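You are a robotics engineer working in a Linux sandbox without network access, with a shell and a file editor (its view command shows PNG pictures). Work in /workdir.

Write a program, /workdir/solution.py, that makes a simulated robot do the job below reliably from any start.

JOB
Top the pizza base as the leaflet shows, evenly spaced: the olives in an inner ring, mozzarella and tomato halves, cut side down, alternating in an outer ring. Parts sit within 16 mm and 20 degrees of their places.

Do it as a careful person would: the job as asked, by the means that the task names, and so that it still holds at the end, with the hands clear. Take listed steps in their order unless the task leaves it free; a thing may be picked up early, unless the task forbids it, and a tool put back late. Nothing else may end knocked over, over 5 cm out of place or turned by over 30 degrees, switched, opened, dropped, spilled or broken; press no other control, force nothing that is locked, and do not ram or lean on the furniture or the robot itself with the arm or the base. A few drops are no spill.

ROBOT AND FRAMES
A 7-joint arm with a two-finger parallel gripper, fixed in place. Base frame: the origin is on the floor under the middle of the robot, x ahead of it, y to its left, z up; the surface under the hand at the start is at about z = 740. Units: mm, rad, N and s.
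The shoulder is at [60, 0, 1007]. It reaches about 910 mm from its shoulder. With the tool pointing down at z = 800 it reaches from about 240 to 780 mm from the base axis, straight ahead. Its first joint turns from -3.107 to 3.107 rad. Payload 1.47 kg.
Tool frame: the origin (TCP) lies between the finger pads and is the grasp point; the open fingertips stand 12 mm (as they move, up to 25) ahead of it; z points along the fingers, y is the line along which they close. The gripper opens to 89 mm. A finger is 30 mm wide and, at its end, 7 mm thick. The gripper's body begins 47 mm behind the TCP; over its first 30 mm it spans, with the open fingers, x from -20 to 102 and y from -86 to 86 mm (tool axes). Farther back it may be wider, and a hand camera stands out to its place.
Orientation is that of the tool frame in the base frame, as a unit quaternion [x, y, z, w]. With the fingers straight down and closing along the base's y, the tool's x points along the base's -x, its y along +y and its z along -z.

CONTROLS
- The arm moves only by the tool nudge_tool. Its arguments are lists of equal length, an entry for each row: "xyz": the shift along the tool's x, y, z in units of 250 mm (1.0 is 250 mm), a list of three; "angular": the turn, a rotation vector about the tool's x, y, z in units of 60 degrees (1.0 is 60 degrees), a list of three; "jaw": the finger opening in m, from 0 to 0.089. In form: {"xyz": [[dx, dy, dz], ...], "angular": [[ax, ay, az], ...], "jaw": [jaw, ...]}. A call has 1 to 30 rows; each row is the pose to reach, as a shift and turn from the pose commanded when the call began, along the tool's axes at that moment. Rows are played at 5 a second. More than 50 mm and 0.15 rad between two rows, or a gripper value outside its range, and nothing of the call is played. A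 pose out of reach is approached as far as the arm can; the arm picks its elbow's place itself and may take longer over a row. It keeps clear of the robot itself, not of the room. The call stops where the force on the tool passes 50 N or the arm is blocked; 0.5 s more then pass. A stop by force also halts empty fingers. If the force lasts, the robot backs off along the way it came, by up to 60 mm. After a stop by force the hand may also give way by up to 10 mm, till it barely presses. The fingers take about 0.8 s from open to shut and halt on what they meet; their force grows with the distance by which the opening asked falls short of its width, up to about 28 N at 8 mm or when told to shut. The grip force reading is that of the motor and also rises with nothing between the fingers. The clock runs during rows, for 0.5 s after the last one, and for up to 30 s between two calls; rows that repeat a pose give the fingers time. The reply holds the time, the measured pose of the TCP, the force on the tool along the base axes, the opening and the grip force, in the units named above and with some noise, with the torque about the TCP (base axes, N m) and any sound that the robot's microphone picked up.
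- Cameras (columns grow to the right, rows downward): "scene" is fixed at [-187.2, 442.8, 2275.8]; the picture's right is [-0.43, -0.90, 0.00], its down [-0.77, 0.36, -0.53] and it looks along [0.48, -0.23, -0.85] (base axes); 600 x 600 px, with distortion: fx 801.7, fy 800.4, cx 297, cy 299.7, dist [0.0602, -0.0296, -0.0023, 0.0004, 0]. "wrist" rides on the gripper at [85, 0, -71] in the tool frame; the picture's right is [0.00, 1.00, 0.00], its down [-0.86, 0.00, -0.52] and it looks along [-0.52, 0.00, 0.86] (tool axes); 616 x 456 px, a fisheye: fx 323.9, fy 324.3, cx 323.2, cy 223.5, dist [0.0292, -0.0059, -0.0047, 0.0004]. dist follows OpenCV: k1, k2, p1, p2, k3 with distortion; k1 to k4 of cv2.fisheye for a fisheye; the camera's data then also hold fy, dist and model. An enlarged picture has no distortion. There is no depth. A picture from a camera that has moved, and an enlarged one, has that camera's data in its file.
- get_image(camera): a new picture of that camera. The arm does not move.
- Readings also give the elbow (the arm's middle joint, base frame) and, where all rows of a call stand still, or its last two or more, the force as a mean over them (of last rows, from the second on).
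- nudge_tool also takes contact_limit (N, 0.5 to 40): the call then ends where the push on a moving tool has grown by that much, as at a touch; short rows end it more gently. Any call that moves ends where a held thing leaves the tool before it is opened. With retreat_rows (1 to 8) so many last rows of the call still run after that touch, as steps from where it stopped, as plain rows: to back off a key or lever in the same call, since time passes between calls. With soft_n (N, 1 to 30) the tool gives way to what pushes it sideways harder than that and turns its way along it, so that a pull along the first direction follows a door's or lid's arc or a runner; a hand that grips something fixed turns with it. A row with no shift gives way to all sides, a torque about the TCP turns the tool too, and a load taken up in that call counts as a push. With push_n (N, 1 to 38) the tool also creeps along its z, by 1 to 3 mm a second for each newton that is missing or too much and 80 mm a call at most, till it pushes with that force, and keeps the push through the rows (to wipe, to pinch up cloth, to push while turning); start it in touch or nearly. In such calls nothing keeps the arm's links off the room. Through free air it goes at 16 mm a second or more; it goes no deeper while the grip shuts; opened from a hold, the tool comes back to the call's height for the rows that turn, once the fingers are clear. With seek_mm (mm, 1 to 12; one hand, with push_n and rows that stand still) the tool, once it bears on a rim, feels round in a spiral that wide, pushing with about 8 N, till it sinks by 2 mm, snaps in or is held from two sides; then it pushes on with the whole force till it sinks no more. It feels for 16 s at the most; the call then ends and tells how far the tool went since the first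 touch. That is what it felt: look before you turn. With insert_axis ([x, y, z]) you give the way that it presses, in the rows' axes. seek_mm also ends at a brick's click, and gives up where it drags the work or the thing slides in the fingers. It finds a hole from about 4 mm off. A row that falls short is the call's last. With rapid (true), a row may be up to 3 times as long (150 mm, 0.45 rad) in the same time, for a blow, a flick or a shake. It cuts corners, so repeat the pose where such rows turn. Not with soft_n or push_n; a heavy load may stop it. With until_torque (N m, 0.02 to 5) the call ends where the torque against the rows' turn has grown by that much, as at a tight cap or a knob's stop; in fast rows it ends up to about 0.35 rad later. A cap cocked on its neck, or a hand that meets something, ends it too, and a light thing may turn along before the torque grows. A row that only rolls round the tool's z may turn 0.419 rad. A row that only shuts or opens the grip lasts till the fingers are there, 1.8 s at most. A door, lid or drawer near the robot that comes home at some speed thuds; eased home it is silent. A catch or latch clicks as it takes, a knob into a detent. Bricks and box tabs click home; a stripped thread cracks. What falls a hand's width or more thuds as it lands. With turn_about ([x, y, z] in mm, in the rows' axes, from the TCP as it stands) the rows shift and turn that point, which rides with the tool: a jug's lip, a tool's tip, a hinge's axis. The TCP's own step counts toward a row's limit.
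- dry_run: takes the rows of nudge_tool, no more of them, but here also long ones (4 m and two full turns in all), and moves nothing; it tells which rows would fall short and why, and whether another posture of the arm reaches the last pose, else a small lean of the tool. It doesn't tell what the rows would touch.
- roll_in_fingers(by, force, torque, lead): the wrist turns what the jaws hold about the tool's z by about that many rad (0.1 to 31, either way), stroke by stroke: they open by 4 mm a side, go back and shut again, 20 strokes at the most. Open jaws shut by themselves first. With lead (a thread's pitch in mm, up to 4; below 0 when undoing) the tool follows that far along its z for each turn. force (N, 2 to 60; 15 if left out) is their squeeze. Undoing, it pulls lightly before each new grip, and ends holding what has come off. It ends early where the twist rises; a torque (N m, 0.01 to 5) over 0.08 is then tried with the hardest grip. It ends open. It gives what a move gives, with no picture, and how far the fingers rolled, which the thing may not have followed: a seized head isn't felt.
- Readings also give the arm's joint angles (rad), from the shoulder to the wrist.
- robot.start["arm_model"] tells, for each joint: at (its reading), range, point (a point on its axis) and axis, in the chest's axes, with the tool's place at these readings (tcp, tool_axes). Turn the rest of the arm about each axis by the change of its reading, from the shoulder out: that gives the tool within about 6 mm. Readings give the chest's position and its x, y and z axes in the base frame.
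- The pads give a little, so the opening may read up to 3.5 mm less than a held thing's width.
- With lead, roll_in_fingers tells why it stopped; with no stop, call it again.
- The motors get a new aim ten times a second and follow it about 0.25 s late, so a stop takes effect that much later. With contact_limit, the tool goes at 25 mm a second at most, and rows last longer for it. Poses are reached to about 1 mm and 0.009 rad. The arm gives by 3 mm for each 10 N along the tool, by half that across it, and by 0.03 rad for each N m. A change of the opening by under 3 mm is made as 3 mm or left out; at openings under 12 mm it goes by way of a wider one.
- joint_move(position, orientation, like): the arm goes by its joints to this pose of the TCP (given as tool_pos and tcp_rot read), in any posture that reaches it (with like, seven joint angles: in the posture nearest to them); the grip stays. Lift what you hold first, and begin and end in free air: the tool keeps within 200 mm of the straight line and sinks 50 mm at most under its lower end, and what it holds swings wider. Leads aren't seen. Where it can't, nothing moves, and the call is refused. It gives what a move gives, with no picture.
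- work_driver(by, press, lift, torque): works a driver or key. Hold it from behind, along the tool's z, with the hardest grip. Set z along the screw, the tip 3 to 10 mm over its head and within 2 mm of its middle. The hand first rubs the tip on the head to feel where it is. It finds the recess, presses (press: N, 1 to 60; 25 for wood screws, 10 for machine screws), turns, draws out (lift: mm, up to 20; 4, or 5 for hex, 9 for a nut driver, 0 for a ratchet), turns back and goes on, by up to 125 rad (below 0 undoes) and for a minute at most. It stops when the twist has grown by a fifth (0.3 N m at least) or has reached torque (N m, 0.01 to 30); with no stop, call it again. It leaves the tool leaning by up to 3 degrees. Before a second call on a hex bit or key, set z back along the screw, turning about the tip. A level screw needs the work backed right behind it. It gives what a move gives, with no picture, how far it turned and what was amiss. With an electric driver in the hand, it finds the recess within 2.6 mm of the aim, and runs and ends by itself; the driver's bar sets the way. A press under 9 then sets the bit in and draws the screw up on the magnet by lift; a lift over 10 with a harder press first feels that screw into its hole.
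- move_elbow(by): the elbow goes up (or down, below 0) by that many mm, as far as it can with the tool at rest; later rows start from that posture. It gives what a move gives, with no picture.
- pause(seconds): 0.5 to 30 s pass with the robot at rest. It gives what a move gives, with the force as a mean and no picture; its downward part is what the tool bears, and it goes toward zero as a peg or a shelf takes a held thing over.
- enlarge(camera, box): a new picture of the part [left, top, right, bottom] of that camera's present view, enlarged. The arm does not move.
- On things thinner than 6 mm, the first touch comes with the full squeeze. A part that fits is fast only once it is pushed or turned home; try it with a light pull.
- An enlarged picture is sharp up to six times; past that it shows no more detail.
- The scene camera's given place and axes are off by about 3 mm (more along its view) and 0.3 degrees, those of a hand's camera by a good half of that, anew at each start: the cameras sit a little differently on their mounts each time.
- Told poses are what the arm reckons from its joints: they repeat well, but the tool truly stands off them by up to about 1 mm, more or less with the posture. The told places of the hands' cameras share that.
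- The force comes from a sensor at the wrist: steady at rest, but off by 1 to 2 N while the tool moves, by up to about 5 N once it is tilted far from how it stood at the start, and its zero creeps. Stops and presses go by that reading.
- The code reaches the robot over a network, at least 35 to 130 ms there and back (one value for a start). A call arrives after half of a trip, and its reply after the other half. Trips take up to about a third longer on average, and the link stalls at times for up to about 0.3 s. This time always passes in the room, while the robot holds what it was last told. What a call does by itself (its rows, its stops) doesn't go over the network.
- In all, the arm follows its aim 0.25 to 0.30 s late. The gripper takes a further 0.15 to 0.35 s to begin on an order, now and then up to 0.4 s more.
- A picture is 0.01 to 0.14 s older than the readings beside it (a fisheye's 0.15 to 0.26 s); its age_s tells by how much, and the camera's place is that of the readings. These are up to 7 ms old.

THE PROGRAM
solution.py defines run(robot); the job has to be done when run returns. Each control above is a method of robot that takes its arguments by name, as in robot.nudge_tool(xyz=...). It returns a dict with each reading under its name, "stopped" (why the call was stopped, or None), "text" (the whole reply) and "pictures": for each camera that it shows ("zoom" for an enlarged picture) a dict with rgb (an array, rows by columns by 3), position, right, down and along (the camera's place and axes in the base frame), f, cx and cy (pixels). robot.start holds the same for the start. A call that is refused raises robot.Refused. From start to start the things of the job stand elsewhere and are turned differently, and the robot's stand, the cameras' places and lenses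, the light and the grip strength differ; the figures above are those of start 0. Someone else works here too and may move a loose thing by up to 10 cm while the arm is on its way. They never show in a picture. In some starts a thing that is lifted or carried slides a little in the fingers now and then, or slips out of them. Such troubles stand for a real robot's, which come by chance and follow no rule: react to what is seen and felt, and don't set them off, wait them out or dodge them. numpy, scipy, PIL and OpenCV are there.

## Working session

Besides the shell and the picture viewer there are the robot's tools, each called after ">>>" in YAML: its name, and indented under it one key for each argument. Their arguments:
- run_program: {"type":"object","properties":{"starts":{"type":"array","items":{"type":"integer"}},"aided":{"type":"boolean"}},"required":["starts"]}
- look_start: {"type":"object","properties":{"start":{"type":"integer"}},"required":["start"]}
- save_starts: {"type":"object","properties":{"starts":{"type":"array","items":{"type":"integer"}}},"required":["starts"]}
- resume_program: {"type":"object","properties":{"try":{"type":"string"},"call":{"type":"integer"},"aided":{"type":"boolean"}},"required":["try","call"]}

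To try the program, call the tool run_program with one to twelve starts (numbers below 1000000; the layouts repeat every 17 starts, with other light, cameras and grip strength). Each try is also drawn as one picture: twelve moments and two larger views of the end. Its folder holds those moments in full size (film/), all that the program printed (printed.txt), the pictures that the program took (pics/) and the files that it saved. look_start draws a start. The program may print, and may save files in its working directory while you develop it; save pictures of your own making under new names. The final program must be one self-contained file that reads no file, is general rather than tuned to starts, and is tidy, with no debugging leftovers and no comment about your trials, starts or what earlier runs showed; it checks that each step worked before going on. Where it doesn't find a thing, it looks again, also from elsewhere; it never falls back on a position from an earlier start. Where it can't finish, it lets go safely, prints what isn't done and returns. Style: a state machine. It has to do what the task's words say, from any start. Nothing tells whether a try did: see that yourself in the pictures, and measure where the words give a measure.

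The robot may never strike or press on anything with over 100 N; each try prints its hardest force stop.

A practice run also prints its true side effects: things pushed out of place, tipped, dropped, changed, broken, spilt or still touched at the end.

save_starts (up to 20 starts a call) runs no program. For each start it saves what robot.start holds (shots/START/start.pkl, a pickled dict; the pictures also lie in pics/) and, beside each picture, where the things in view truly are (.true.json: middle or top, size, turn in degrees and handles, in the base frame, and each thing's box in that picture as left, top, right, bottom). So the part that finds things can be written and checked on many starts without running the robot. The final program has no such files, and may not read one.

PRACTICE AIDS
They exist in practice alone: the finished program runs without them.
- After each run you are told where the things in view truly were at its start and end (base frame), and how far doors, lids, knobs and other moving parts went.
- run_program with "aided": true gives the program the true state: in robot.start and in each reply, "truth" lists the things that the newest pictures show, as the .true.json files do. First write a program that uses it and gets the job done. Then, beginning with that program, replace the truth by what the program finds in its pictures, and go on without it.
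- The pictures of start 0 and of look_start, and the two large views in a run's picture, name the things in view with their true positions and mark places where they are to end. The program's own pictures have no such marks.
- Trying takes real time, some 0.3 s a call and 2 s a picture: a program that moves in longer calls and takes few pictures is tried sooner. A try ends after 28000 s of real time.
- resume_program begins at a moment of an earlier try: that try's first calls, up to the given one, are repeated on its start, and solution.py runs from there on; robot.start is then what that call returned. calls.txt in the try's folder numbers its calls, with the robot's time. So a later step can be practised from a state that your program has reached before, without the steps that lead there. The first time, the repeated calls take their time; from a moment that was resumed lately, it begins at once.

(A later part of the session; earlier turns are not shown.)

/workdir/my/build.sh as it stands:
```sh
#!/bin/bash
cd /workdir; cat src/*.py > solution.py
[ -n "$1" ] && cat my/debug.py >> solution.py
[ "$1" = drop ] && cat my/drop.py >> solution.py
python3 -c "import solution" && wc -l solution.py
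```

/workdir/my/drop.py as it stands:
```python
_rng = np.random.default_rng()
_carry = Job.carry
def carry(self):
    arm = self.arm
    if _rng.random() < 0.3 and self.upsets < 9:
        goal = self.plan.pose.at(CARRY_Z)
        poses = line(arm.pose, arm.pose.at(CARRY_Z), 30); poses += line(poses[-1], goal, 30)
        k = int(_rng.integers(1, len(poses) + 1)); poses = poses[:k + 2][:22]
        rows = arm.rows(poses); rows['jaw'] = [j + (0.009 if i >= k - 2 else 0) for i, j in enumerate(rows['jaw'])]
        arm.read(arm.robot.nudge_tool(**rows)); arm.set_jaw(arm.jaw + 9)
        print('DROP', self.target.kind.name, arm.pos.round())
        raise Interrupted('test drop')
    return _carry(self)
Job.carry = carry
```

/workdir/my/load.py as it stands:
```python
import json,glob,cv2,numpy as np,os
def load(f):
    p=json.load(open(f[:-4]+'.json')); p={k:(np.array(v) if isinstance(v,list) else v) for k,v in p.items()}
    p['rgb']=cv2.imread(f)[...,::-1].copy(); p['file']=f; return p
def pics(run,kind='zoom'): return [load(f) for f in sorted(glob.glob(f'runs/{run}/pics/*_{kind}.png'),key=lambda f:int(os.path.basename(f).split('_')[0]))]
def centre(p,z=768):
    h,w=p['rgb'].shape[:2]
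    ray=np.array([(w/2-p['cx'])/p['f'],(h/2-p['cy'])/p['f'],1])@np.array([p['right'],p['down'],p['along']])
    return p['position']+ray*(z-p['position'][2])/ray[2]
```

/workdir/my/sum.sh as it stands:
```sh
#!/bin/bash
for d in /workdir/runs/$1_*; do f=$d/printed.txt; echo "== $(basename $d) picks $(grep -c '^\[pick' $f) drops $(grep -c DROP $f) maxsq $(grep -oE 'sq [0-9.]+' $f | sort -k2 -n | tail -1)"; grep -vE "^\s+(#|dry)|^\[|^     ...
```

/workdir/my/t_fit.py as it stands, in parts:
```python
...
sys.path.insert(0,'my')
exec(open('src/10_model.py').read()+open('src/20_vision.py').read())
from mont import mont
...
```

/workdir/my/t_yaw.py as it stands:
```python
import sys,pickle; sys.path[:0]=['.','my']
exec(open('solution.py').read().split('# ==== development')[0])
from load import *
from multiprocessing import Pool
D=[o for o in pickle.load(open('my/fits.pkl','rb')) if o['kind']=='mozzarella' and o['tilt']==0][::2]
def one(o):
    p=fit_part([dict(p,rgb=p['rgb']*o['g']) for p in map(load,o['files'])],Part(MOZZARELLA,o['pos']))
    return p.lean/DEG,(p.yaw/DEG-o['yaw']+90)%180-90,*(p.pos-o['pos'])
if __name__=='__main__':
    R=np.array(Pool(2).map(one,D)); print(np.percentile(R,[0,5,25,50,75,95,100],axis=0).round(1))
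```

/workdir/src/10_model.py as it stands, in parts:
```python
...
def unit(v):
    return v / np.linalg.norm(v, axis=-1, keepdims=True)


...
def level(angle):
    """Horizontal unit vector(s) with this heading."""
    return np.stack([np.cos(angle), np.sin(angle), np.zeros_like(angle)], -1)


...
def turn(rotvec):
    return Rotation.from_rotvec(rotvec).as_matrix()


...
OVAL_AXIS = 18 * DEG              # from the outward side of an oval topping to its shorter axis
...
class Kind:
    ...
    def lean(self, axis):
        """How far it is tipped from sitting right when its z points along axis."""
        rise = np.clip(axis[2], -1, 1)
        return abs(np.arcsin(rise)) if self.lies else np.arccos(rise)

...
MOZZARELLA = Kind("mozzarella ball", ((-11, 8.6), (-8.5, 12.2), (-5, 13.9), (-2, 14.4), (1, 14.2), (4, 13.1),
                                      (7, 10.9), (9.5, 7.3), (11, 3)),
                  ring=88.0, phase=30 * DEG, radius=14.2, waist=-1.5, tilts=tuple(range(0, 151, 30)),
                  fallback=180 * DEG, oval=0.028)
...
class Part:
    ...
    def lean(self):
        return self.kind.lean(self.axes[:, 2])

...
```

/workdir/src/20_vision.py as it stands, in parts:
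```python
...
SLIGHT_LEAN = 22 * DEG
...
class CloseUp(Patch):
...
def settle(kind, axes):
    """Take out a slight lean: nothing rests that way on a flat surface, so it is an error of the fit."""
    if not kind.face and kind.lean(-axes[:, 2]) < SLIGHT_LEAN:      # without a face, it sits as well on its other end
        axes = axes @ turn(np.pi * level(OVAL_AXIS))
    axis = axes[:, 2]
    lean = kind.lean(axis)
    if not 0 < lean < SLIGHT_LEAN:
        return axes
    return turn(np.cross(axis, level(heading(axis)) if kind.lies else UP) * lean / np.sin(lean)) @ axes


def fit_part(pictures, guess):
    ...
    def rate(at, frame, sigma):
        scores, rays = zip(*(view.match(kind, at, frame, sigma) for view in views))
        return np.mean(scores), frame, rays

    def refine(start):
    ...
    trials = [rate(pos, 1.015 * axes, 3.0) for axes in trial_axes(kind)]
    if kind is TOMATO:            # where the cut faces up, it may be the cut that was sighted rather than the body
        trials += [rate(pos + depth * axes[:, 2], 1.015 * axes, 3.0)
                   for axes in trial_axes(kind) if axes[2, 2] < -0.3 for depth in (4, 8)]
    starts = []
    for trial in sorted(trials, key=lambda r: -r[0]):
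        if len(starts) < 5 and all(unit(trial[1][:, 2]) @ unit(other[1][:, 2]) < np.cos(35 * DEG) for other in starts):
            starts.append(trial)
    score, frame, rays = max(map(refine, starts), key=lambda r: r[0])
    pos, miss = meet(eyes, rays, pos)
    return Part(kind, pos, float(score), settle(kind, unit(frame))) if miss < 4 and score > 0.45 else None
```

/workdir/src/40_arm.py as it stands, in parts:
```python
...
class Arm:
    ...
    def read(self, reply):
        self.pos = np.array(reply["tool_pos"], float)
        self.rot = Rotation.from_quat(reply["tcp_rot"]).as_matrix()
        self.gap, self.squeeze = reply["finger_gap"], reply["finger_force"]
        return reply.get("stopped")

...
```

```bash
cd /workdir; python3 - <<'E'
def sub(f,a,b):
    s=open(f).read(); assert a in s,(f,a); open(f,'w').write(s.replace(a,b))
V='src/20_vision.py'
sub(V,'''    if not kind.face and kind.lean(-axes[:, 2]) < SLIGHT_LEAN:      # without a face, it sits as well on its other end
        axes = axes @ turn(np.pi * level(OVAL_AXIS))
''','')
sub(V,'''    score, frame, rays = max(map(refine, starts), key=lambda r: r[0])
''','''    score, frame, rays = max(map(refine, starts), key=lambda r: r[0])
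    if kind is MOZZARELLA and kind.lean(-unit(frame[:, 2])) < SLIGHT_LEAN:      # a ball sits as well on its other end
        score, frame, rays = refine(rate(pos, frame @ turn(np.pi * level(OVAL_AXIS)), 3.0))
''')
E
my/build.sh drop; python3 my/t_yaw.py
```

```text
1363 solution.py
[[ 0.  -7.4 -0.2 -0.3 -0.2]
 [ 0.  -6.  -0.1 -0.1 -0.1]
 [ 0.  -3.  -0.  -0.  -0.1]
 [ 0.   1.   0.   0.  -0. ]
 [ 0.   3.5  0.1  0.1  0.1]
 [ 0.   6.2  0.1  0.2  0.1]
 [ 0.   9.   0.2  0.2  0.2]]
```

>>> run_program:
  starts: [102,108,109,115,138]
  aided: true

```text
start 102: the program ran to its end; ended at 1525 s after 947 calls; force stops 0; side effects: none; picture: runs/027_start102/film.png
truly, at the start (base frame, mm): pizza base middle [646.0, 30.0, 764.0], turned 18.0 degrees; black olive middle [627.0, -189.0, 767.0], turned -90.0 degrees; black olive middle [623.0, -248.0, 767.0], turned -23.0 degrees; black olive middle [627.0, -309.0, 767.0], turned 44.0 degrees; black olive middle [683.0, -191.0, 767.0], turned 111.0 degrees; black olive middle [687.0, -252.0, 767.0], turned 178.0 degrees; black olive middle [684.0, -309.0, 767.0], turned -115.0 degrees; mozzarella ball middle [705.0, 370.0, 769.0], turned -90.0 degrees; mozzarella ball middle [701.0, 312.0, 769.0], turned -23.0 degrees; mozzarella ball middle [705.0, 251.0, 769.0], turned 44.0 degrees; mozzarella ball middle [761.0, 369.0, 769.0], turned 111.0 degrees; mozzarella ball middle [765.0, 308.0, 769.0], turned 178.0 degrees; mozzarella ball middle [761.0, 251.0, 769.0], turned -115.0 degrees; cherry tomato half middle [549.0, 370.0, 768.0], turned -90.0 degrees; cherry tomato half middle [481.0, 358.0, 756.0], turned 54.0 degrees; cherry tomato half middle [465.0, 268.0, 750.0], turned 161.0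 degrees
truly, at the end (base frame, mm): pizza base middle [646.0, 30.0, 764.0], turned 18.0 degrees; black olive middle [655.0, 73.0, 774.0], turned 77.0 degrees; black olive middle [637.0, -10.0, 774.0], turned -102.0 degrees; black olive middle [684.0, 42.0, 774.0], turned 17.0 degrees; black olive middle [615.0, 58.0, 774.0], turned 138.0 degrees; black olive middle [606.0, 18.0, 774.0], turned -161.0 degrees; black olive middle [677.0, 2.0, 774.0], turned -42.0 degrees; mozzarella ball middle [672.0, -53.0, 776.0], turned 145.0 degrees; mozzarella ball middle [733.0, 12.0, 776.0], turned -15.0 degrees; mozzarella ball middle [703.0, 94.0, 776.0], turned -108.0 degrees; mozzarella ball middle [618.0, 115.0, 776.0], turned 107.0 degrees; mozzarella ball middle [560.0, 49.0, 776.0], turned 168.0 degrees; mozzarella ball middle [587.0, -34.0, 776.0], turned -127.0 degrees; cherry tomato half middle [712.0, -29.0, 775.0], turned -132.0 degrees; cherry tomato half middle [730.0, 58.0, 775.0], turned 152.0 degrees; cherry tomato half middle [561.0, 3.0, 775.0], turned 164.0 degrees

start 108: the program ran to its end; ended at 1457 s after 929 calls; force stops 0; side effects: none; picture: runs/027_start108/film.png
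truly, at the start (base frame, mm): pizza base middle [605.0, -120.0, 764.0], turned -90.0 degrees; black olive middle [577.0, -339.0, 767.0], turned -90.0 degrees; black olive middle [573.0, -398.0, 767.0], turned -23.0 degrees; black olive middle [577.0, -459.0, 767.0], turned 44.0 degrees; black olive middle [633.0, -341.0, 767.0], turned 111.0 degrees; black olive middle [637.0, -402.0, 767.0], turned 178.0 degrees; black olive middle [634.0, -459.0, 767.0], turned -115.0 degrees; mozzarella ball middle [655.0, 220.0, 769.0], turned -90.0 degrees; mozzarella ball middle [651.0, 162.0, 769.0], turned -23.0 degrees; mozzarella ball middle [655.0, 101.0, 769.0], turned 44.0 degrees; mozzarella ball middle [711.0, 219.0, 769.0], turned 111.0 degrees; mozzarella ball middle [715.0, 158.0, 769.0], turned 178.0 degrees; mozzarella ball middle [711.0, 101.0, 769.0], turned -115.0 degrees; cherry tomato half middle [499.0, 220.0, 768.0], turned -90.0 degrees; cherry tomato half middle [429.0, 216.0, 756.0], turned -147.0 degrees; cherry tomato half middle [399.0, 102.0, 750.0], turned 73.0 degrees
truly, at the end (base frame, mm): pizza base middle [605.0, -120.0, 764.0], turned -90.0 degrees; black olive middle [605.0, -163.0, 774.0], turned -90.0 degrees; black olive middle [642.0, -142.0, 774.0], turned -30.0 degrees; black olive middle [643.0, -99.0, 774.0], turned 30.0 degrees; black olive middle [570.0, -104.0, 774.0], turned 161.0 degrees; black olive middle [570.0, -142.0, 774.0], turned -150.0 degrees; black olive middle [604.0, -80.0, 774.0], turned 98.0 degrees; mozzarella ball middle [650.0, -45.0, 776.0], turned -111.0 degrees; mozzarella ball middle [694.0, -121.0, 776.0], turned -3.0 degrees; mozzarella ball middle [563.0, -198.0, 776.0], turned -81.0 degrees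; mozzarella ball middle [560.0, -45.0, 776.0], turned 118.0 degrees; mozzarella ball middle [648.0, -196.0, 776.0], turned -16.0 degrees; mozzarella ball middle [516.0, -122.0, 776.0], turned -3.0 degrees; cherry tomato half middle [529.0, -165.0, 775.0], turned -156.0 degrees; cherry tomato half middle [681.0, -76.0, 775.0], turned 153.0 degrees; cherry tomato half middle [528.0, -78.0, 775.0], turned 73.0 degrees

start 109: the program ran to its end; ended at 1583 s after 998 calls; force stops 0; side effects: none; picture: runs/027_start109/film.png
truly, at the start (base frame, mm): pizza base middle [605.0, -70.0, 764.0], turned -90.0 degrees; black olive middle [577.0, -289.0, 767.0], turned -90.0 degrees; black olive middle [573.0, -348.0, 767.0], turned -23.0 degrees; black olive middle [577.0, -409.0, 767.0], turned 44.0 degrees; black olive middle [633.0, -291.0, 767.0], turned 111.0 degrees; black olive middle [637.0, -352.0, 767.0], turned 178.0 degrees; black olive middle [634.0, -409.0, 767.0], turned -115.0 degrees; mozzarella ball middle [655.0, 270.0, 769.0], turned -90.0 degrees; mozzarella ball middle [651.0, 212.0, 769.0], turned -23.0 degrees; mozzarella ball middle [655.0, 151.0, 769.0], turned 44.0 degrees; mozzarella ball middle [711.0, 269.0, 769.0], turned 111.0 degrees; mozzarella ball middle [715.0, 208.0, 769.0], turned 178.0 degrees; mozzarella ball middle [711.0, 151.0, 769.0], turned -115.0 degrees; cherry tomato half middle [479.0, 209.0, 768.0], turned 110.0 degrees; cherry tomato half middle [425.0, 193.0, 750.0], turned -161.0 degrees; cherry tomato half middle [416.0, 132.0, 751.0], turned -62.0 degrees
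truly, at the end (base frame, mm): pizza base middle [605.0, -70.0, 764.0], turned -90.0 degrees; black olive middle [605.0, -29.0, 774.0], turned 90.0 degrees; black olive middle [606.0, -113.0, 774.0], turned -90.0 degrees; black olive middle [643.0, -48.0, 774.0], turned 30.0 degrees; black olive middle [569.0, -49.0, 774.0], turned 150.0 degrees; black olive middle [570.0, -91.0, 774.0], turned -150.0 degrees; black olive middle [642.0, -90.0, 774.0], turned -30.0 degrees; mozzarella ball middle [561.0, 5.0, 776.0], turned 119.0 degrees; mozzarella ball middle [561.0, -148.0, 776.0], turned 62.0 degrees; mozzarella ball middle [694.0, -69.0, 776.0], turned 8.0 degrees; mozzarella ball middle [650.0, 7.0, 776.0], turned 63.0 degrees; mozzarella ball middle [650.0, -147.0, 776.0], turned 122.0 degrees; mozzarella ball middle [519.0, -71.0, 776.0], turned -175.0 degrees; cherry tomato half middle [680.0, -27.0, 775.0], turned 145.0 degrees; cherry tomato half middle [606.0, -158.0, 775.0], turned 115.0 degrees; cherry tomato half middle [529.0, -27.0, 775.0], turned 156.0 degrees

start 115: the program ran to its end; ended at 1270 s after 804 calls; force stops 0; side effects: none; picture: runs/027_start115/film.png
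truly, at the start (base frame, mm): pizza base middle [605.0, -120.0, 764.0], turned -90.0 degrees; black olive middle [577.0, -339.0, 767.0], turned -90.0 degrees; black olive middle [573.0, -398.0, 767.0], turned -23.0 degrees; black olive middle [577.0, -459.0, 767.0], turned 44.0 degrees; black olive middle [633.0, -341.0, 767.0], turned 111.0 degrees; black olive middle [637.0, -402.0, 767.0], turned 178.0 degrees; black olive middle [634.0, -459.0, 767.0], turned -115.0 degrees; mozzarella ball middle [655.0, 220.0, 769.0], turned -90.0 degrees; mozzarella ball middle [651.0, 162.0, 769.0], turned -23.0 degrees; mozzarella ball middle [655.0, 101.0, 769.0], turned 44.0 degrees; mozzarella ball middle [711.0, 219.0, 769.0], turned 111.0 degrees; mozzarella ball middle [715.0, 158.0, 769.0], turned 178.0 degrees; mozzarella ball middle [711.0, 101.0, 769.0], turned -115.0 degrees; cherry tomato half middle [428.0, 207.0, 750.0], turned 169.0 degrees; cherry tomato half middle [418.0, 147.0, 750.0], turned 51.0 degrees; cherry tomato half middle [430.0, 86.0, 756.0], turned 92.0 degrees
truly, at the end (base frame, mm): pizza base middle [605.0, -120.0, 764.0], turned -90.0 degrees; black olive middle [639.0, -141.0, 774.0], turned -29.0 degrees; black olive middle [641.0, -99.0, 774.0], turned 29.0 degrees; black olive middle [604.0, -77.0, 774.0], turned 90.0 degrees; black olive middle [569.0, -102.0, 774.0], turned 151.0 degrees; black olive middle [568.0, -141.0, 774.0], turned -150.0 degrees; black olive middle [604.0, -163.0, 774.0], turned -90.0 degrees; mozzarella ball middle [648.0, -44.0, 776.0], turned -121.0 degrees; mozzarella ball middle [517.0, -122.0, 776.0], turned 41.0 degrees; mozzarella ball middle [648.0, -198.0, 776.0], turned -56.0 degrees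; mozzarella ball middle [560.0, -43.0, 776.0], turned 118.0 degrees; mozzarella ball middle [693.0, -112.0, 776.0], turned 178.0 degrees; mozzarella ball middle [558.0, -196.0, 776.0], turned -112.0 degrees; cherry tomato half middle [603.0, -208.0, 775.0], turned 79.0 degrees; cherry tomato half middle [526.0, -164.0, 775.0], turned 6.0 degrees; cherry tomato half middle [680.0, -75.0, 775.0], turned 152.0 degrees

start 138: the program ran to its end; ended at 1920 s after 1160 calls; force stops 0; side effects: none; picture: runs/027_start138/film.png
truly, at the start (base frame, mm): pizza base middle [605.0, -70.0, 764.0], turned -90.0 degrees; black olive middle [577.0, -289.0, 767.0], turned -90.0 degrees; black olive middle [573.0, -348.0, 767.0], turned -23.0 degrees; black olive middle [577.0, -409.0, 767.0], turned 44.0 degrees; black olive middle [633.0, -291.0, 767.0], turned 111.0 degrees; black olive middle [637.0, -352.0, 767.0], turned 178.0 degrees; black olive middle [634.0, -409.0, 767.0], turned -115.0 degrees; mozzarella ball middle [655.0, 270.0, 769.0], turned -90.0 degrees; mozzarella ball middle [651.0, 212.0, 769.0], turned -23.0 degrees; mozzarella ball middle [655.0, 151.0, 769.0], turned 44.0 degrees; mozzarella ball middle [711.0, 269.0, 769.0], turned 111.0 degrees; mozzarella ball middle [715.0, 208.0, 769.0], turned 178.0 degrees; mozzarella ball middle [711.0, 151.0, 769.0], turned -115.0 degrees; cherry tomato half middle [504.0, 209.0, 768.0], turned 101.0 degrees; cherry tomato half middle [431.0, 229.0, 756.0], turned 24.0 degrees; cherry tomato half middle [411.0, 145.0, 750.0], turned -132.0 degrees
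truly, at the end (base frame, mm): pizza base middle [605.0, -70.0, 764.0], turned -90.0 degrees; black olive middle [612.0, -112.0, 774.0], turned -98.0 degrees; black olive middle [572.0, -46.0, 774.0], turned 150.0 degrees; black olive middle [643.0, -49.0, 774.0], turned 30.0 degrees; black olive middle [609.0, -27.0, 774.0], turned 90.0 degrees; black olive middle [569.0, -90.0, 774.0], turned -149.0 degrees; black olive middle [646.0, -90.0, 774.0], turned -30.0 degrees; mozzarella ball middle [653.0, 5.0, 776.0], turned -117.0 degrees; mozzarella ball middle [652.0, -144.0, 776.0], turned -61.0 degrees; mozzarella ball middle [695.0, -69.0, 776.0], turned -2.0 degrees; mozzarella ball middle [565.0, -146.0, 776.0], turned 57.0 degrees; mozzarella ball middle [564.0, 9.0, 776.0], turned 122.0 degrees; mozzarella ball middle [520.0, -69.0, 776.0], turned -172.0 degrees; cherry tomato half middle [531.0, -114.0, 775.0], turned 138.0 degrees; cherry tomato half middle [684.0, -113.0, 775.0], turned 160.0 degrees; cherry tomato half middle [533.0, -26.0, 775.0], turned -156.0 degrees
```

```bash
cd /workdir; my/sum.sh 027
```

```text
== 027_start102 picks 29 drops 9 maxsq sq 6.8
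      1 The pizza is topped.
      1 mozzarella ball: the fingers can't get down beside it
== 027_start108 picks 30 drops 7 maxsq sq 7.5
      1 The pizza is topped.
      1 carry: stopped in : the held thing left the tool; the commanded pose is now the measu
      2 mozzarella ball: the fingers can't get down beside it
      1 olive: the fingers hold nothing
== 027_start109 picks 31 drops 9 maxsq sq 7.8
      1 The pizza is topped.
      1 tomato half: the fingers can't get down beside it
== 027_start115 picks 24 drops 7 maxsq sq 7.6
      1 The pizza is topped.
== 027_start138 picks 35 drops 8 maxsq sq 7.1
      1 The pizza is topped.
      1 tomato half: it is no longer where it was
      1 tomato half: the fingers can't get down beside it
```

```bash
cd /workdir; grep -B12 -m1 "left the tool" runs/027_start108/printed.txt | grep -E "fit|plan|left|rows 3 " | cut -c1-150; grep -B8 "hold nothing" runs/027_start108/printed.txt | cut -c1-130; my/build.sh; python3 -m pyflakes solution.py; awk 'length>130' solution.py | wc -l; sed -n '/^MOST_PICKS/,/states that handle/p' src/60_job.py | sed -n '55,130p'
```

```text
      #561 t=886.1 rows 3 lim None z=790.1 F=[-0.4, 0.6, -0.1] jaw 37.7 gap 37.9 sq 0.2 
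    fit mozzarella ball [634.4  41.3 768.1] sc 0.79 lean 0 yaw 80 foot 757.1 err [-0.6 -1.7  3.1] tilt 180 yaw -62.0
    plan 15.7 grip 12.2 psi -70 tilt 0 w 28.4 m 5 slack 2.5 held [ 4.  -0.  17.2] stretch 499 -> [ 561. -198.  765.] psi -90 tilt 0 z 793.2
      #575 t=905.8 rows 3 lim None z=791.1 F=[-0.2, 0.3, -0.7] jaw 24.9 gap 28.0 sq 5.7 
      #577 t=909.4 rows 12 lim None z=831.7 F=[-0.4, 0.5, 0.2] jaw 24.9 gap 25.2 sq 0.1 stopped in row 8: the held thing left the tool; the commanded 
    pizza (array([ 604.7, -121.7,  765. ]), -90) placed 0 loose [('t', 497, 220, 94), ('t', 552, 219, 94), ('t', 401, 93, 89), ('m
[inspect] #25 t=41 real=63 olive [ 633. -461.  768.]
    fit olive [ 631.9 -461.3  768.5] sc 0.83 lean 0 yaw -116 foot 759.0 err [-2.1 -2.3  1.5] tilt 0 yaw -115.0
[pick] #33 t=50 real=75 
    plan 15.6 grip 11.6 psi -26 tilt 9 w 25.0 m 5 slack 1.8 held [ 0.  -0.5 20.4] stretch 619 -> [ 605. -164.  765.] psi 0 tilt 9 
      #36 t=55.5 rows 15 lim 3.0 z=794.8 F=[0.3, -0.2, 0.1] jaw 35.0 gap 35.1 sq 0.1 
      #37 t=59.4 rows 22 lim 1.5 z=784.4 F=[-0.2, -0.4, 0.8] jaw 35.0 gap 35.1 sq 0.1 stopped in row 17: the force on the tool cha
      #39 t=62.8 rows 3 lim None z=785.7 F=[0.1, -0.1, 0.1] jaw 21.8 gap 22.0 sq 0.0 
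olive: the fingers hold nothing
1297 solution.py
1
        """Sweep the board and the counter before it for loose toppings; after a vain sweep, from other places."""
        half, height = (135, 300) if self.vain_sweeps < 2 else (210, 360)
        back, left = ((20, 0), (70, 50), (40, -50))[self.vain_sweeps % 3]
        seen = []
        for row, way in ((60, 1), (-185, -1)):
            for column in way * np.linspace(-1, 1, 4) * (self.board.half_length - 100):
                middle = at_height(self.board.point(row, column), FOOD_Z)
                picture = self.arm.look(middle, half + 25, height, back, left)
                seen += spot_parts(picture, middle, half, LIKELY_SIGHTING if self.vain_sweeps else CLEAR_SIGHTING)
        self.loose = [part for part in thin_out(seen) if self.is_news(part)
                      and not self.board.off_limits(at_height(part.pos, COUNTER_Z))]
        return self.review

    def review(self):
        """Look at the whole pizza from above: where it lies, and whether what was placed is still there."""
        self.pizza, picture = self.measure_pizza()
        seen = [part for part in spot_parts(picture, self.pizza.pos + 10 * UP, 130, FAINT_SIGHTING) if self.on_pizza(part.pos)]
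        strays = [part for part in seen if part.score > CLEAR_SIGHTING or apart(part.pos, self.pizza.pos) < SAUCE_RADIUS - 6]
        for key, part in list(self.placed.items()):
            if not (any(part.matches(other, 5) for other in seen) and self.place_of(part, LOOSE_FIT) == key):
                del self.placed[key]
                strays.append(Part(part.kind, part.pos, 0.0))
        self.loose = [part for part in self.loose if not self.on_pizza(part.pos)]
        self.loose += [part for part in thin_out(strays) if self.is_news(part)]
        self.reviewed = True
        return self.choose

    def choose(self):
        """Decide which topping comes next. Strays on the pizza go first, and a step ends with a review."""
        open_steps = [kind for kind in STEPS if self.free_places(kind) and kind not in self.abandoned]
        step = open_steps[0] if open_steps else STEPS[-1]
        if (step is not self.step or not open_steps) and not self.reviewed:
            return self.review
        self.step = step
        strays = [part for part in self.loose if self.on_pizza(part.pos)]
        if not (open_steps or strays):
            return self.finish
        wanted = (strays or [part for part in self.loose if part.kind is step]
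                  or [part for part in self.loose if part.kind.resembles(step) and part.axes is None])
        if not wanted:
            self.vain_sweeps += 1
            if self.vain_sweeps <= MOST_VAIN_SWEEPS:
                return self.locate
            self.abandoned.add(step)
            self.vain_sweeps = 0
            return self.choose
        # Far toppings leave the hand the least choice, so they go while there is most choice of places.
        self.target = max(wanted, key=lambda part: apart(part.pos, SHOULDER) + 3000 * min(part.score, 0.55) - 150 * self.tries(part))
        return self.inspect

    def inspect(self):
        """Measure the target from three sides; accept it where it is, or plan to move it."""
        self.loose = [part for part in self.loose if part is not self.target]
        guess = self.target.pos
        top = self.arm.look(guess, 75, 160)
        seen = spot_parts(top, guess, 65, LIKELY_SIGHTING)
        near = [part for part in seen if part.matches(self.target, 45) and not self.is_placed(part)]
        part = None
        if near:
            sighting = min(near, key=lambda other: apart(other.pos, guess) - 40 * other.score)
            part = fit_part([top] + [self.arm.look(sighting.pos, 40, 155, 30, left) for left in (-120, 120)], sighting)
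        if not part:
            self.misses.append(self.target)
            self.reviewed = self.reviewed and not self.on_pizza(self.target.pos)
            return self.choose
        clutter = Clutter(top, part)
        part.pos = part.pos + self.height_error * UP
        self.target = part
        self.loose = [other for other in self.loose if not other.matches(part, 18)]
        key = self.place_of(part, CLOSE_FIT if self.corrections < 2 else LOOSE_FIT)
        if key and key not in self.placed:
            self.placed[key] = part
            self.corrections = self.vain_sweeps = 0
            return self.choose
        if part.kind is not self.step and not self.on_pizza(part.pos):
            self.loose.append(part)
python3.13: No module named pyflakes
```

```bash
cd /workdir; cat my/build.sh; wc -l solution.py; sed -n 1,420p solution.py
```

```text
#!/bin/bash
cd /workdir; cat src/*.py > solution.py
[ -n "$1" ] && cat my/debug.py >> solution.py
[ "$1" = drop ] && cat my/drop.py >> solution.py
python3 -c "import solution" && wc -l solution.py
1297 solution.py
"""Top a pizza base as its leaflet shows: olives, then mozzarella, then tomato halves.

Lengths are in mm and angles in rad, in the robot's base frame unless said otherwise.
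"""
from dataclasses import dataclass, field, replace
from functools import partial
from itertools import product
from typing import NamedTuple

import cv2
import numpy as np
from scipy import ndimage
from scipy.spatial.transform import Rotation

DEG = np.pi / 180
UP = np.array([0.0, 0.0, 1.0])
COUNTER_Z = 740.0
BOARD_Z = COUNTER_Z + 14
SAUCE_Z = COUNTER_Z + 25
FOOD_Z = COUNTER_Z + 28           # about where the middle of a topping lies
TOP_Z = COUNTER_Z + 48            # nothing on the board is higher


def unit(v):
    return v / np.linalg.norm(v, axis=-1, keepdims=True)


def wrap(angle):
    return (angle + np.pi) % (2 * np.pi) - np.pi


def level(angle):
    """Horizontal unit vector(s) with this heading."""
    return np.stack([np.cos(angle), np.sin(angle), np.zeros_like(angle)], -1)


def heading(v):
    return float(np.arctan2(v[1], v[0]))


def turn(rotvec):
    return Rotation.from_rotvec(rotvec).as_matrix()


def apart(a, b):
    """Distance as seen from above."""
    return float(np.hypot(a[0] - b[0], a[1] - b[1]))


def at_height(pos, z):
    return np.array([pos[0], pos[1], z])


# ---------------------------------------------------------------- the recipe

OVAL_AXIS = 18 * DEG              # from the outward side of an oval topping to its shorter axis


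@dataclass(eq=False)
class Kind:
    """One sort of topping. Its body is a profile of (z, radius) turned about its own z."""
    name: str
    profile: tuple
    ring: float                   # radius of its ring on the leaflet
    phase: float                  # angle of its first place, from the leaflet's right
    radius: float                 # half its width, on average
    waist: float                  # z at which it is best gripped
    tilts: tuple                  # angles of its z from upright that are worth trying, in degrees
    fallback: float = 0.0         # a lean at which it rests, for when it can't be righted in one move
    face: tuple = None            # (z, radius) of a visible flat: the cut or the pit hole
    oval: float = 0.0             # by this share it is longer along its ring than across
    lies: bool = False            # its axis is level when it sits right
    points: np.ndarray = field(init=False)

    def __post_init__(self):
        angles = np.arange(32) * np.pi / 16
        around = level(angles) * (1 - self.oval * np.cos(2 * (angles - OVAL_AXIS)))[:, None]
        self.points = np.vstack([around * r + UP * z for z, r in self.profile])

    def lean(self, axis):
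        """How far it is tipped from sitting right when its z points along axis."""
        rise = np.clip(axis[2], -1, 1)
        return abs(np.arcsin(rise)) if self.lies else np.arccos(rise)

    def resembles(self, other):
        """From a single view, the two round kinds can be mixed up."""
        return self.lies == other.lies


OLIVE = Kind("olive", ((-12.5, 3.6), (-8.7, 7.1), (-2.6, 9.5), (4.2, 9.5), (9.8, 7.7), (12.5, 5.4)),
             ring=42.0, phase=0.0, radius=11.0, waist=0.5, tilts=(0, 60, 90, 120, 180), face=(12.5, 3.3), lies=True)
MOZZARELLA = Kind("mozzarella ball", ((-11, 8.6), (-8.5, 12.2), (-5, 13.9), (-2, 14.4), (1, 14.2), (4, 13.1),
                                      (7, 10.9), (9.5, 7.3), (11, 3)),
                  ring=88.0, phase=30 * DEG, radius=14.2, waist=-1.5, tilts=tuple(range(0, 151, 30)),
                  fallback=180 * DEG, oval=0.028)
TOMATO = Kind("tomato half", ((-10, 13.45), (-5, 13.65), (-1, 13.15), (2.5, 11.85), (5.5, 10.1), (8, 7.35),
                              (9.5, 4.1), (10, 2.1)),
              ring=88.0, phase=0.0, radius=13.1, waist=-3.5, tilts=tuple(range(0, 181, 20)),
              fallback=135 * DEG, face=(-10, 13.45))
STEPS = (OLIVE, MOZZARELLA, TOMATO)
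PER_RING = 6
CLOSE_FIT = (9.0, 12 * DEG)       # a topping this near its place and heading is left alone
LOOSE_FIT = (12.5, 16 * DEG)      # this near will do where correcting has not helped

SAUCE_RADIUS = 114.5
PAN_RADIUS = 150.0
# The sauce's wavy rim shows how the base is turned: (waves per turn, amplitude, phase in degrees).
SAUCE_WAVES = ((3, 0.47, -122), (5, 0.64, 0), (7, 0.32, -43), (8, 0.27, -98), (10, 0.15, -148),
               (12, 0.15, -22), (13, 0.4, 116), (17, 0.16, 2), (18, 0.16, -65))


@dataclass(eq=False)
class Part:
    """A topping that has been seen; axes is None until it has been looked at closely."""
    kind: Kind
    pos: np.ndarray
    score: float = 1.0
    axes: np.ndarray = None

    @property
    def body(self):
        return self.pos + self.kind.points @ self.axes.T

    @property
    def waist(self):
        return self.pos + self.kind.waist * self.axes[:, 2]

    @property
    def foot(self):
        return self.body[:, 2].min()

    @property
    def lean(self):
        return self.kind.lean(self.axes[:, 2])

    @property
    def yaw(self):
        """Heading of the side that faces outward on the leaflet."""
        return heading(self.axes[:, 2 if self.kind.lies else 0])

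    @property
    def tipped(self):
        return self.lean > DEG

    def matches(self, other, within):
        """Whether two sightings may be of one topping."""
        return self.kind.resembles(other.kind) and apart(self.pos, other.pos) < within


# ---------------------------------------------------------------- pictures

def project(picture, points):
    """Pixels at which the hand camera sees points; an enlarged picture is free of its fisheye."""
    axes = np.array([picture["right"], picture["down"], picture["along"]])
    v = (points - picture["position"]) @ axes.T
    if picture.get("model") == "fisheye":
        off = np.hypot(v[..., 0], v[..., 1]) + 1e-9
        theta = np.minimum(np.arctan2(off, v[..., 2]), np.pi / 2)
        scale = theta * np.polyval([*picture["dist"][3::-1], 1], theta ** 2) / off
    else:
        scale = 1 / np.maximum(v[..., 2], 1.0)
    focal = picture["f"], picture.get("fy", picture["f"])
    return v[..., :2] * scale[..., None] * focal + (picture["cx"], picture["cy"])


def plan_grid(centre, half, pitch):
    """A level square of points; rows run along x and columns along y."""
    steps = np.arange(-half, half + pitch / 2, pitch)
    return centre + steps[:, None, None] * [1, 0, 0] + steps[None, :, None] * [0, 1, 0]


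def sample(picture, grid, pitch):
    """Colours at a grid of points that lie pitch mm apart, and which of them are in the picture."""
    pixels = project(picture, grid).astype(np.float32)
    rgb = picture["rgb"].astype(np.float32)
    step = pitch * picture["f"] / np.linalg.norm(grid.mean((0, 1)) - picture["position"])
    if step > 1.2:
        rgb = cv2.GaussianBlur(rgb, (0, 0), 0.4 * step)
    inside = np.all((pixels >= 0) & (pixels <= np.array(rgb.shape[1::-1]) - 1), -1)
    return cv2.remap(rgb, pixels, None, cv2.INTER_LINEAR, borderMode=cv2.BORDER_REPLICATE), inside


def blur(image, sigma):
    return cv2.GaussianBlur(image, (0, 0), sigma)


def ramp(value, low, high):
    return np.clip((value - low) / (high - low), 0, 1)


def tints(rgb):
    """Redness over green and yellowness over blue, free of brightness."""
    r, g, b = np.moveaxis(np.log(rgb + 6), -1, 0)
    return r - g, g - b


def white_balance(picture):
    """Gains for red, green and blue that make the counter grey."""
    rgb, inside = sample(picture, plan_grid(np.array([650.0, 0.0, COUNTER_Z]), 400, 8), 8)
    colours = np.stack(tints(rgb[inside & (rgb.mean(-1) > 70) & (rgb.max(-1) < 250)]), -1)
    cast = np.zeros(2)
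    for spread in (0.2, 0.12, 0.08, 0.06):
        greys = colours[np.linalg.norm(colours - cast, axis=1) < spread]
        if len(greys) > 100:
            cast = np.median(greys, 0)
    return np.exp([-cast[0], 0, cast[1]]).astype(np.float32)


def edge_field(rgb, sigma):
    """Sharp edges as (cos, sin) of twice their normal's angle; faint and strong ones weigh alike."""
    bright = 100 * np.log(rgb + 12)
    band = blur(bright, sigma) - blur(bright, 3.5 * sigma)
    gx, gy = cv2.Scharr(band, -1, 1, 0) / 32, cv2.Scharr(band, -1, 0, 1) / 32
    xx, yy, xy = (blur((a * b).sum(-1), sigma) for a, b in ((gx, gx), (gy, gy), (gx, gy)))
    energy = xx + yy
    peak = ndimage.maximum_filter(energy, 2 * round(4 * sigma) + 1)
    return np.stack([xx - yy, 2 * xy]) / (peak + 3 * np.median(energy) + 0.02)


class Patch:
    """A picture redrawn as if its camera were aimed at a point, at so many pixels per mm there."""

    def __init__(self, picture, centre, half, scale):
        self.eye, self.scale, self.mid = picture["position"], scale, round(half * scale)
        self.range = np.linalg.norm(centre - self.eye)
        along = unit(centre - self.eye)
        right = unit(np.cross(picture["down"], along))
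        self.axes = np.array([right, np.cross(along, right), along])
        steps = np.arange(-self.mid, self.mid + 1) / scale
        grid = centre + steps[None, :, None] * self.axes[0] + steps[:, None, None] * self.axes[1]
        self.rgb, self.valid = sample(picture, grid, 1 / scale)

    def pixels(self, points):
        v = (points - self.eye) @ self.axes.T
        return self.mid + self.scale * self.range * v[..., :2] / v[..., 2:]

    def ray(self, pixel):
        return unit(np.append((np.asarray(pixel) - self.mid) / self.scale, self.range) @ self.axes)

    def hit(self, pixel, z):
        ray = self.ray(pixel)
        return self.eye + ray * (z - self.eye[2]) / ray[2]


# ---------------------------------------------------------------- spotting toppings

CLEAR_SIGHTING = 0.4              # likeness that suggests a topping where none is known
LIKELY_SIGHTING = 0.3             # likeness worth a closer look when one is being sought
FAINT_SIGHTING = 0.18             # likeness that confirms one where it is expected
YELLOW_SHARE = 0.12               # a round topping that shows more yellow is a tomato half


def colour_match(dark, rgb):
    """How well each pixel's colour suits an olive (dark) or one of the round toppings, from 0 to 1."""
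    red, yellow = tints(rgb)
    light = rgb.mean(-1) / max(np.percentile(rgb.mean(-1), 95), 140)
    if dark:
        return ramp(light, 0.55, 0.4) * ramp(red, -0.15, -0.03) * ramp(red, 0.65, 0.45) * ramp(yellow, 0.35, 0.2)
    pale = ramp(light, 0.35, 0.55) * ramp(abs(red - 0.03), 0.22, 0.14) * ramp(abs(yellow - 0.1), 0.35, 0.25)
    return np.maximum(pale, yellowness(rgb))


def yellowness(rgb):
    red, yellow = tints(rgb)
    return ramp(yellow, 0.25, 0.45) * ramp(red, -0.12, -0.04) * ramp(red - 0.6 * yellow, 0.15, 0.0)


def yellow_share(patch, pixel):
    """How much of the round topping at a pixel is yellow. Glare can bleach most of a tomato half."""
    rows, cols = np.indices(patch.valid.shape)
    return yellowness(patch.rgb[np.hypot(cols - pixel[0], rows - pixel[1]) < 11.5 * patch.scale]).mean()


def outline_response(edges, long, short, angle):
    """For each pixel, how much of an ellipse about it is drawn by edges; one-sided arcs count little."""
    size = int(long + 6)
    y, x = np.mgrid[-size:size + 1, -size:size + 1]
    w = (x + 1j * y) * np.exp(-1j * angle)
    off = (np.hypot(w.real / long, w.imag / short) - 1) * short
    normal = np.angle(w.real / long ** 2 + 1j * w.imag / short ** 2) + angle
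    ring = np.exp(-0.5 * (off / (0.11 * short)) ** 2) / (2.2 * np.pi * (long + short))
    whole, sideways, lengthways = (
        sum(cv2.filter2D(edges[i], -1, (weight * wave(2 * normal)).astype(np.float32))
            for i, wave in enumerate((np.cos, np.sin)))
        for weight in (ring, ring * np.cos(normal), ring * np.sin(normal)))
    return (whole - np.hypot(sideways, lengthways)) * 14 / short


def likeness(dark, patch, edges):
    """For each pixel of a patch, how much it looks like the middle of an olive (dark) or of a round topping."""
    colour = ramp(blur(colour_match(dark, patch.rgb).astype(np.float32), 4.3 * patch.scale), 0.3, 0.75) * patch.valid
    if colour.max() < 0.2:
        return 0 * colour
    outlines = [(12.1, 9.6, k * np.pi / 6) for k in range(6)] if dark else [(r, r, 0) for r in (12, 13.4, 14.8)]
    return colour * np.max([outline_response(edges, long * patch.scale, short * patch.scale, angle)
                            for long, short, angle in outlines], 0)


def spot_parts(picture, centre, half, least):
    """Everything within half of a point that may be a topping, best first."""
    count = int(np.ceil(half / (0.3 * np.linalg.norm(centre - picture["position"]))))
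    size = half / count
    found = []
    for dx, dy in product(np.linspace(size - half, half - size, count), repeat=2):
        middle = centre + (dx, dy, 0)
        patch = Patch(picture, middle, 1.42 * size + 22, 1.5)
        edges = edge_field(patch.rgb, 1.2)
        for dark in (True, False):
            like = likeness(dark, patch, edges)
            for row, col in np.argwhere((like > least) & (like == ndimage.maximum_filter(like, 15))):
                pos = patch.hit((col, row), centre[2])
                if abs(pos - middle).max() < size + 2:
                    kind = OLIVE if dark else TOMATO if yellow_share(patch, (col, row)) > YELLOW_SHARE else MOZZARELLA
                    found.append(Part(kind, pos, float(like[row, col])))
    return thin_out(found)


def thin_out(parts):
    """Of sightings that overlap, keep the best."""
    kept = []
    for part in sorted(parts, key=lambda p: -p.score):
        if all(apart(part.pos, other.pos) > 16 for other in kept):
            kept.append(part)
    return kept


# ---------------------------------------------------------------- fitting a topping's pose

SLIGHT_LEAN = 22 * DEG


def along_loop(loop, count):
    """Evenly spaced points on a closed polygon, with the direction of the side that each is on."""
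    sides = np.roll(loop, -1, 0) - loop
    ends = np.concatenate([[0], np.cumsum(np.hypot(*sides.T))])
    at = (np.arange(count) + 0.5) / count * ends[-1]
    side = np.searchsorted(ends, at) - 1
    points = loop[side] + sides[side] * ((at - ends[side]) / np.diff(ends)[side])[:, None]
    return points, np.arctan2(sides[side, 1], sides[side, 0])


class CloseUp(Patch):
    """An enlarged view of one topping, against which poses can be scored."""
    SCALE, PLAY = 6, 18           # pixels per mm; pixels by which an outline may be slid

    def __init__(self, picture, centre):
        super().__init__(picture, centre, 22, self.SCALE)
        edges = edge_field(self.rgb, 1.3)
        self.fields = {}
        for sigma in (3.0, 1.2):
            soft = np.stack([blur(plane, sigma) for plane in edges]) * np.hypot(sigma, 1.4) / 1.4
            self.fields[sigma] = np.lib.stride_tricks.sliding_window_view(soft, (2 * self.PLAY + 1,) * 2, (1, 2))

    def support(self, points, direction, sigma):
        """Summed edge evidence for outline points, for every slide of the outline."""
        windows = self.fields[sigma]
        col, row = np.clip(np.round(points).astype(int) - self.PLAY, 0, windows.shape[1] - 1).T
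        return -np.tensordot([np.cos(2 * direction), np.sin(2 * direction)], windows[:, row, col], 2)

    def match(self, kind, pos, axes, sigma):
        """Score of a pose, and the ray on which the topping's middle then lies."""
        hull = cv2.convexHull(self.pixels(pos + kind.points @ axes.T).astype(np.float32))[:, 0]
        total = self.support(*along_loop(hull, 64), sigma)
        if kind.face:
            z, r = kind.face
            if z * axes[:, 2] @ unit(self.eye - pos) > 0.2 * abs(z):
                rim = self.pixels(pos + (level(np.arange(24) * np.pi / 12) * r + UP * z) @ axes.T)
                points, direction = along_loop(rim, round(3.5 * r))
                inner = np.array([cv2.pointPolygonTest(hull, tuple(p), True) > self.scale for p in points])
                total = total + self.support(points[inner], direction[inner], sigma) - 0.3 * inner.sum()
        row, col = np.unravel_index(total.argmax(), total.shape)
        return total[row, col] / 64, self.ray(self.pixels(pos) + (col - self.PLAY, row - self.PLAY))


def meet(eyes, rays, near):
    """The point closest to some rays (and, where they leave it open, to near), and their largest miss."""
    across = [np.eye(3) - np.outer(ray, ray) for ray in rays]
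    point = np.linalg.solve(sum(across) + 1e-4 * np.eye(3), sum(m @ e for m, e in zip(across, eyes)) + 1e-4 * near)
    return point, max(np.linalg.norm(m @ (point - e)) for m, e in zip(across, eyes))


def trial_axes(kind):
    """Orientations spread over the ways that a topping can lie."""
    for tilt in np.multiply(kind.tilts, DEG):
        for swing in np.linspace(0, 2 * np.pi, max(1, round(20 * np.sin(tilt))), endpoint=False):
            for spin in range(0, 180, 60 if tilt else 20) if kind.oval else (0,):
                yield turn(level(swing) * tilt) @ turn(UP * spin * DEG)


def settle(kind, axes):
    """Take out a slight lean: nothing rests that way on a flat surface, so it is an error of the fit."""
    axis = axes[:, 2]
    lean = kind.lean(axis)
    if not 0 < lean < SLIGHT_LEAN:
        return axes
    return turn(np.cross(axis, level(heading(axis)) if kind.lies else UP) * lean / np.sin(lean)) @ axes


def fit_part(pictures, guess):
    """What the topping near a sighting is and how it lies, from enlargements taken at several places."""
    eyes = [picture["position"] for picture in pictures]
    patches = [Patch(picture, guess.pos, 32, 2) for picture in pictures]
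    likes = [likeness(guess.kind is OLIVE, patch, edge_field(patch.rgb, 1.2))[32:-32, 32:-32] for patch in patches]
    pixels = [np.add(np.unravel_index(like.argmax(), like.shape)[::-1], 32) for like in likes]
    pos, miss = meet(eyes, [patch.ray(pixel) for patch, pixel in zip(patches, pixels)], guess.pos)
    if miss > 7 or np.linalg.norm(pos - guess.pos) > 35:
        return None
    kind = guess.kind
    if kind is not OLIVE:
        below = [yellow_share(patch, patch.pixels(pos - 5 * UP)) for patch in patches]
        kind = TOMATO if sorted(below)[-2] > YELLOW_SHARE / 2 else MOZZARELLA
    views = [CloseUp(picture, pos) for picture in pictures]
    free_axes = np.eye(3)[:3 if kind.oval else 2]

    def rate(at, frame, sigma):
        scores, rays = zip(*(view.match(kind, at, frame, sigma) for view in views))
        return np.mean(scores), frame, rays

    def refine(start):
        at = meet(eyes, start[2], pos)[0]
```

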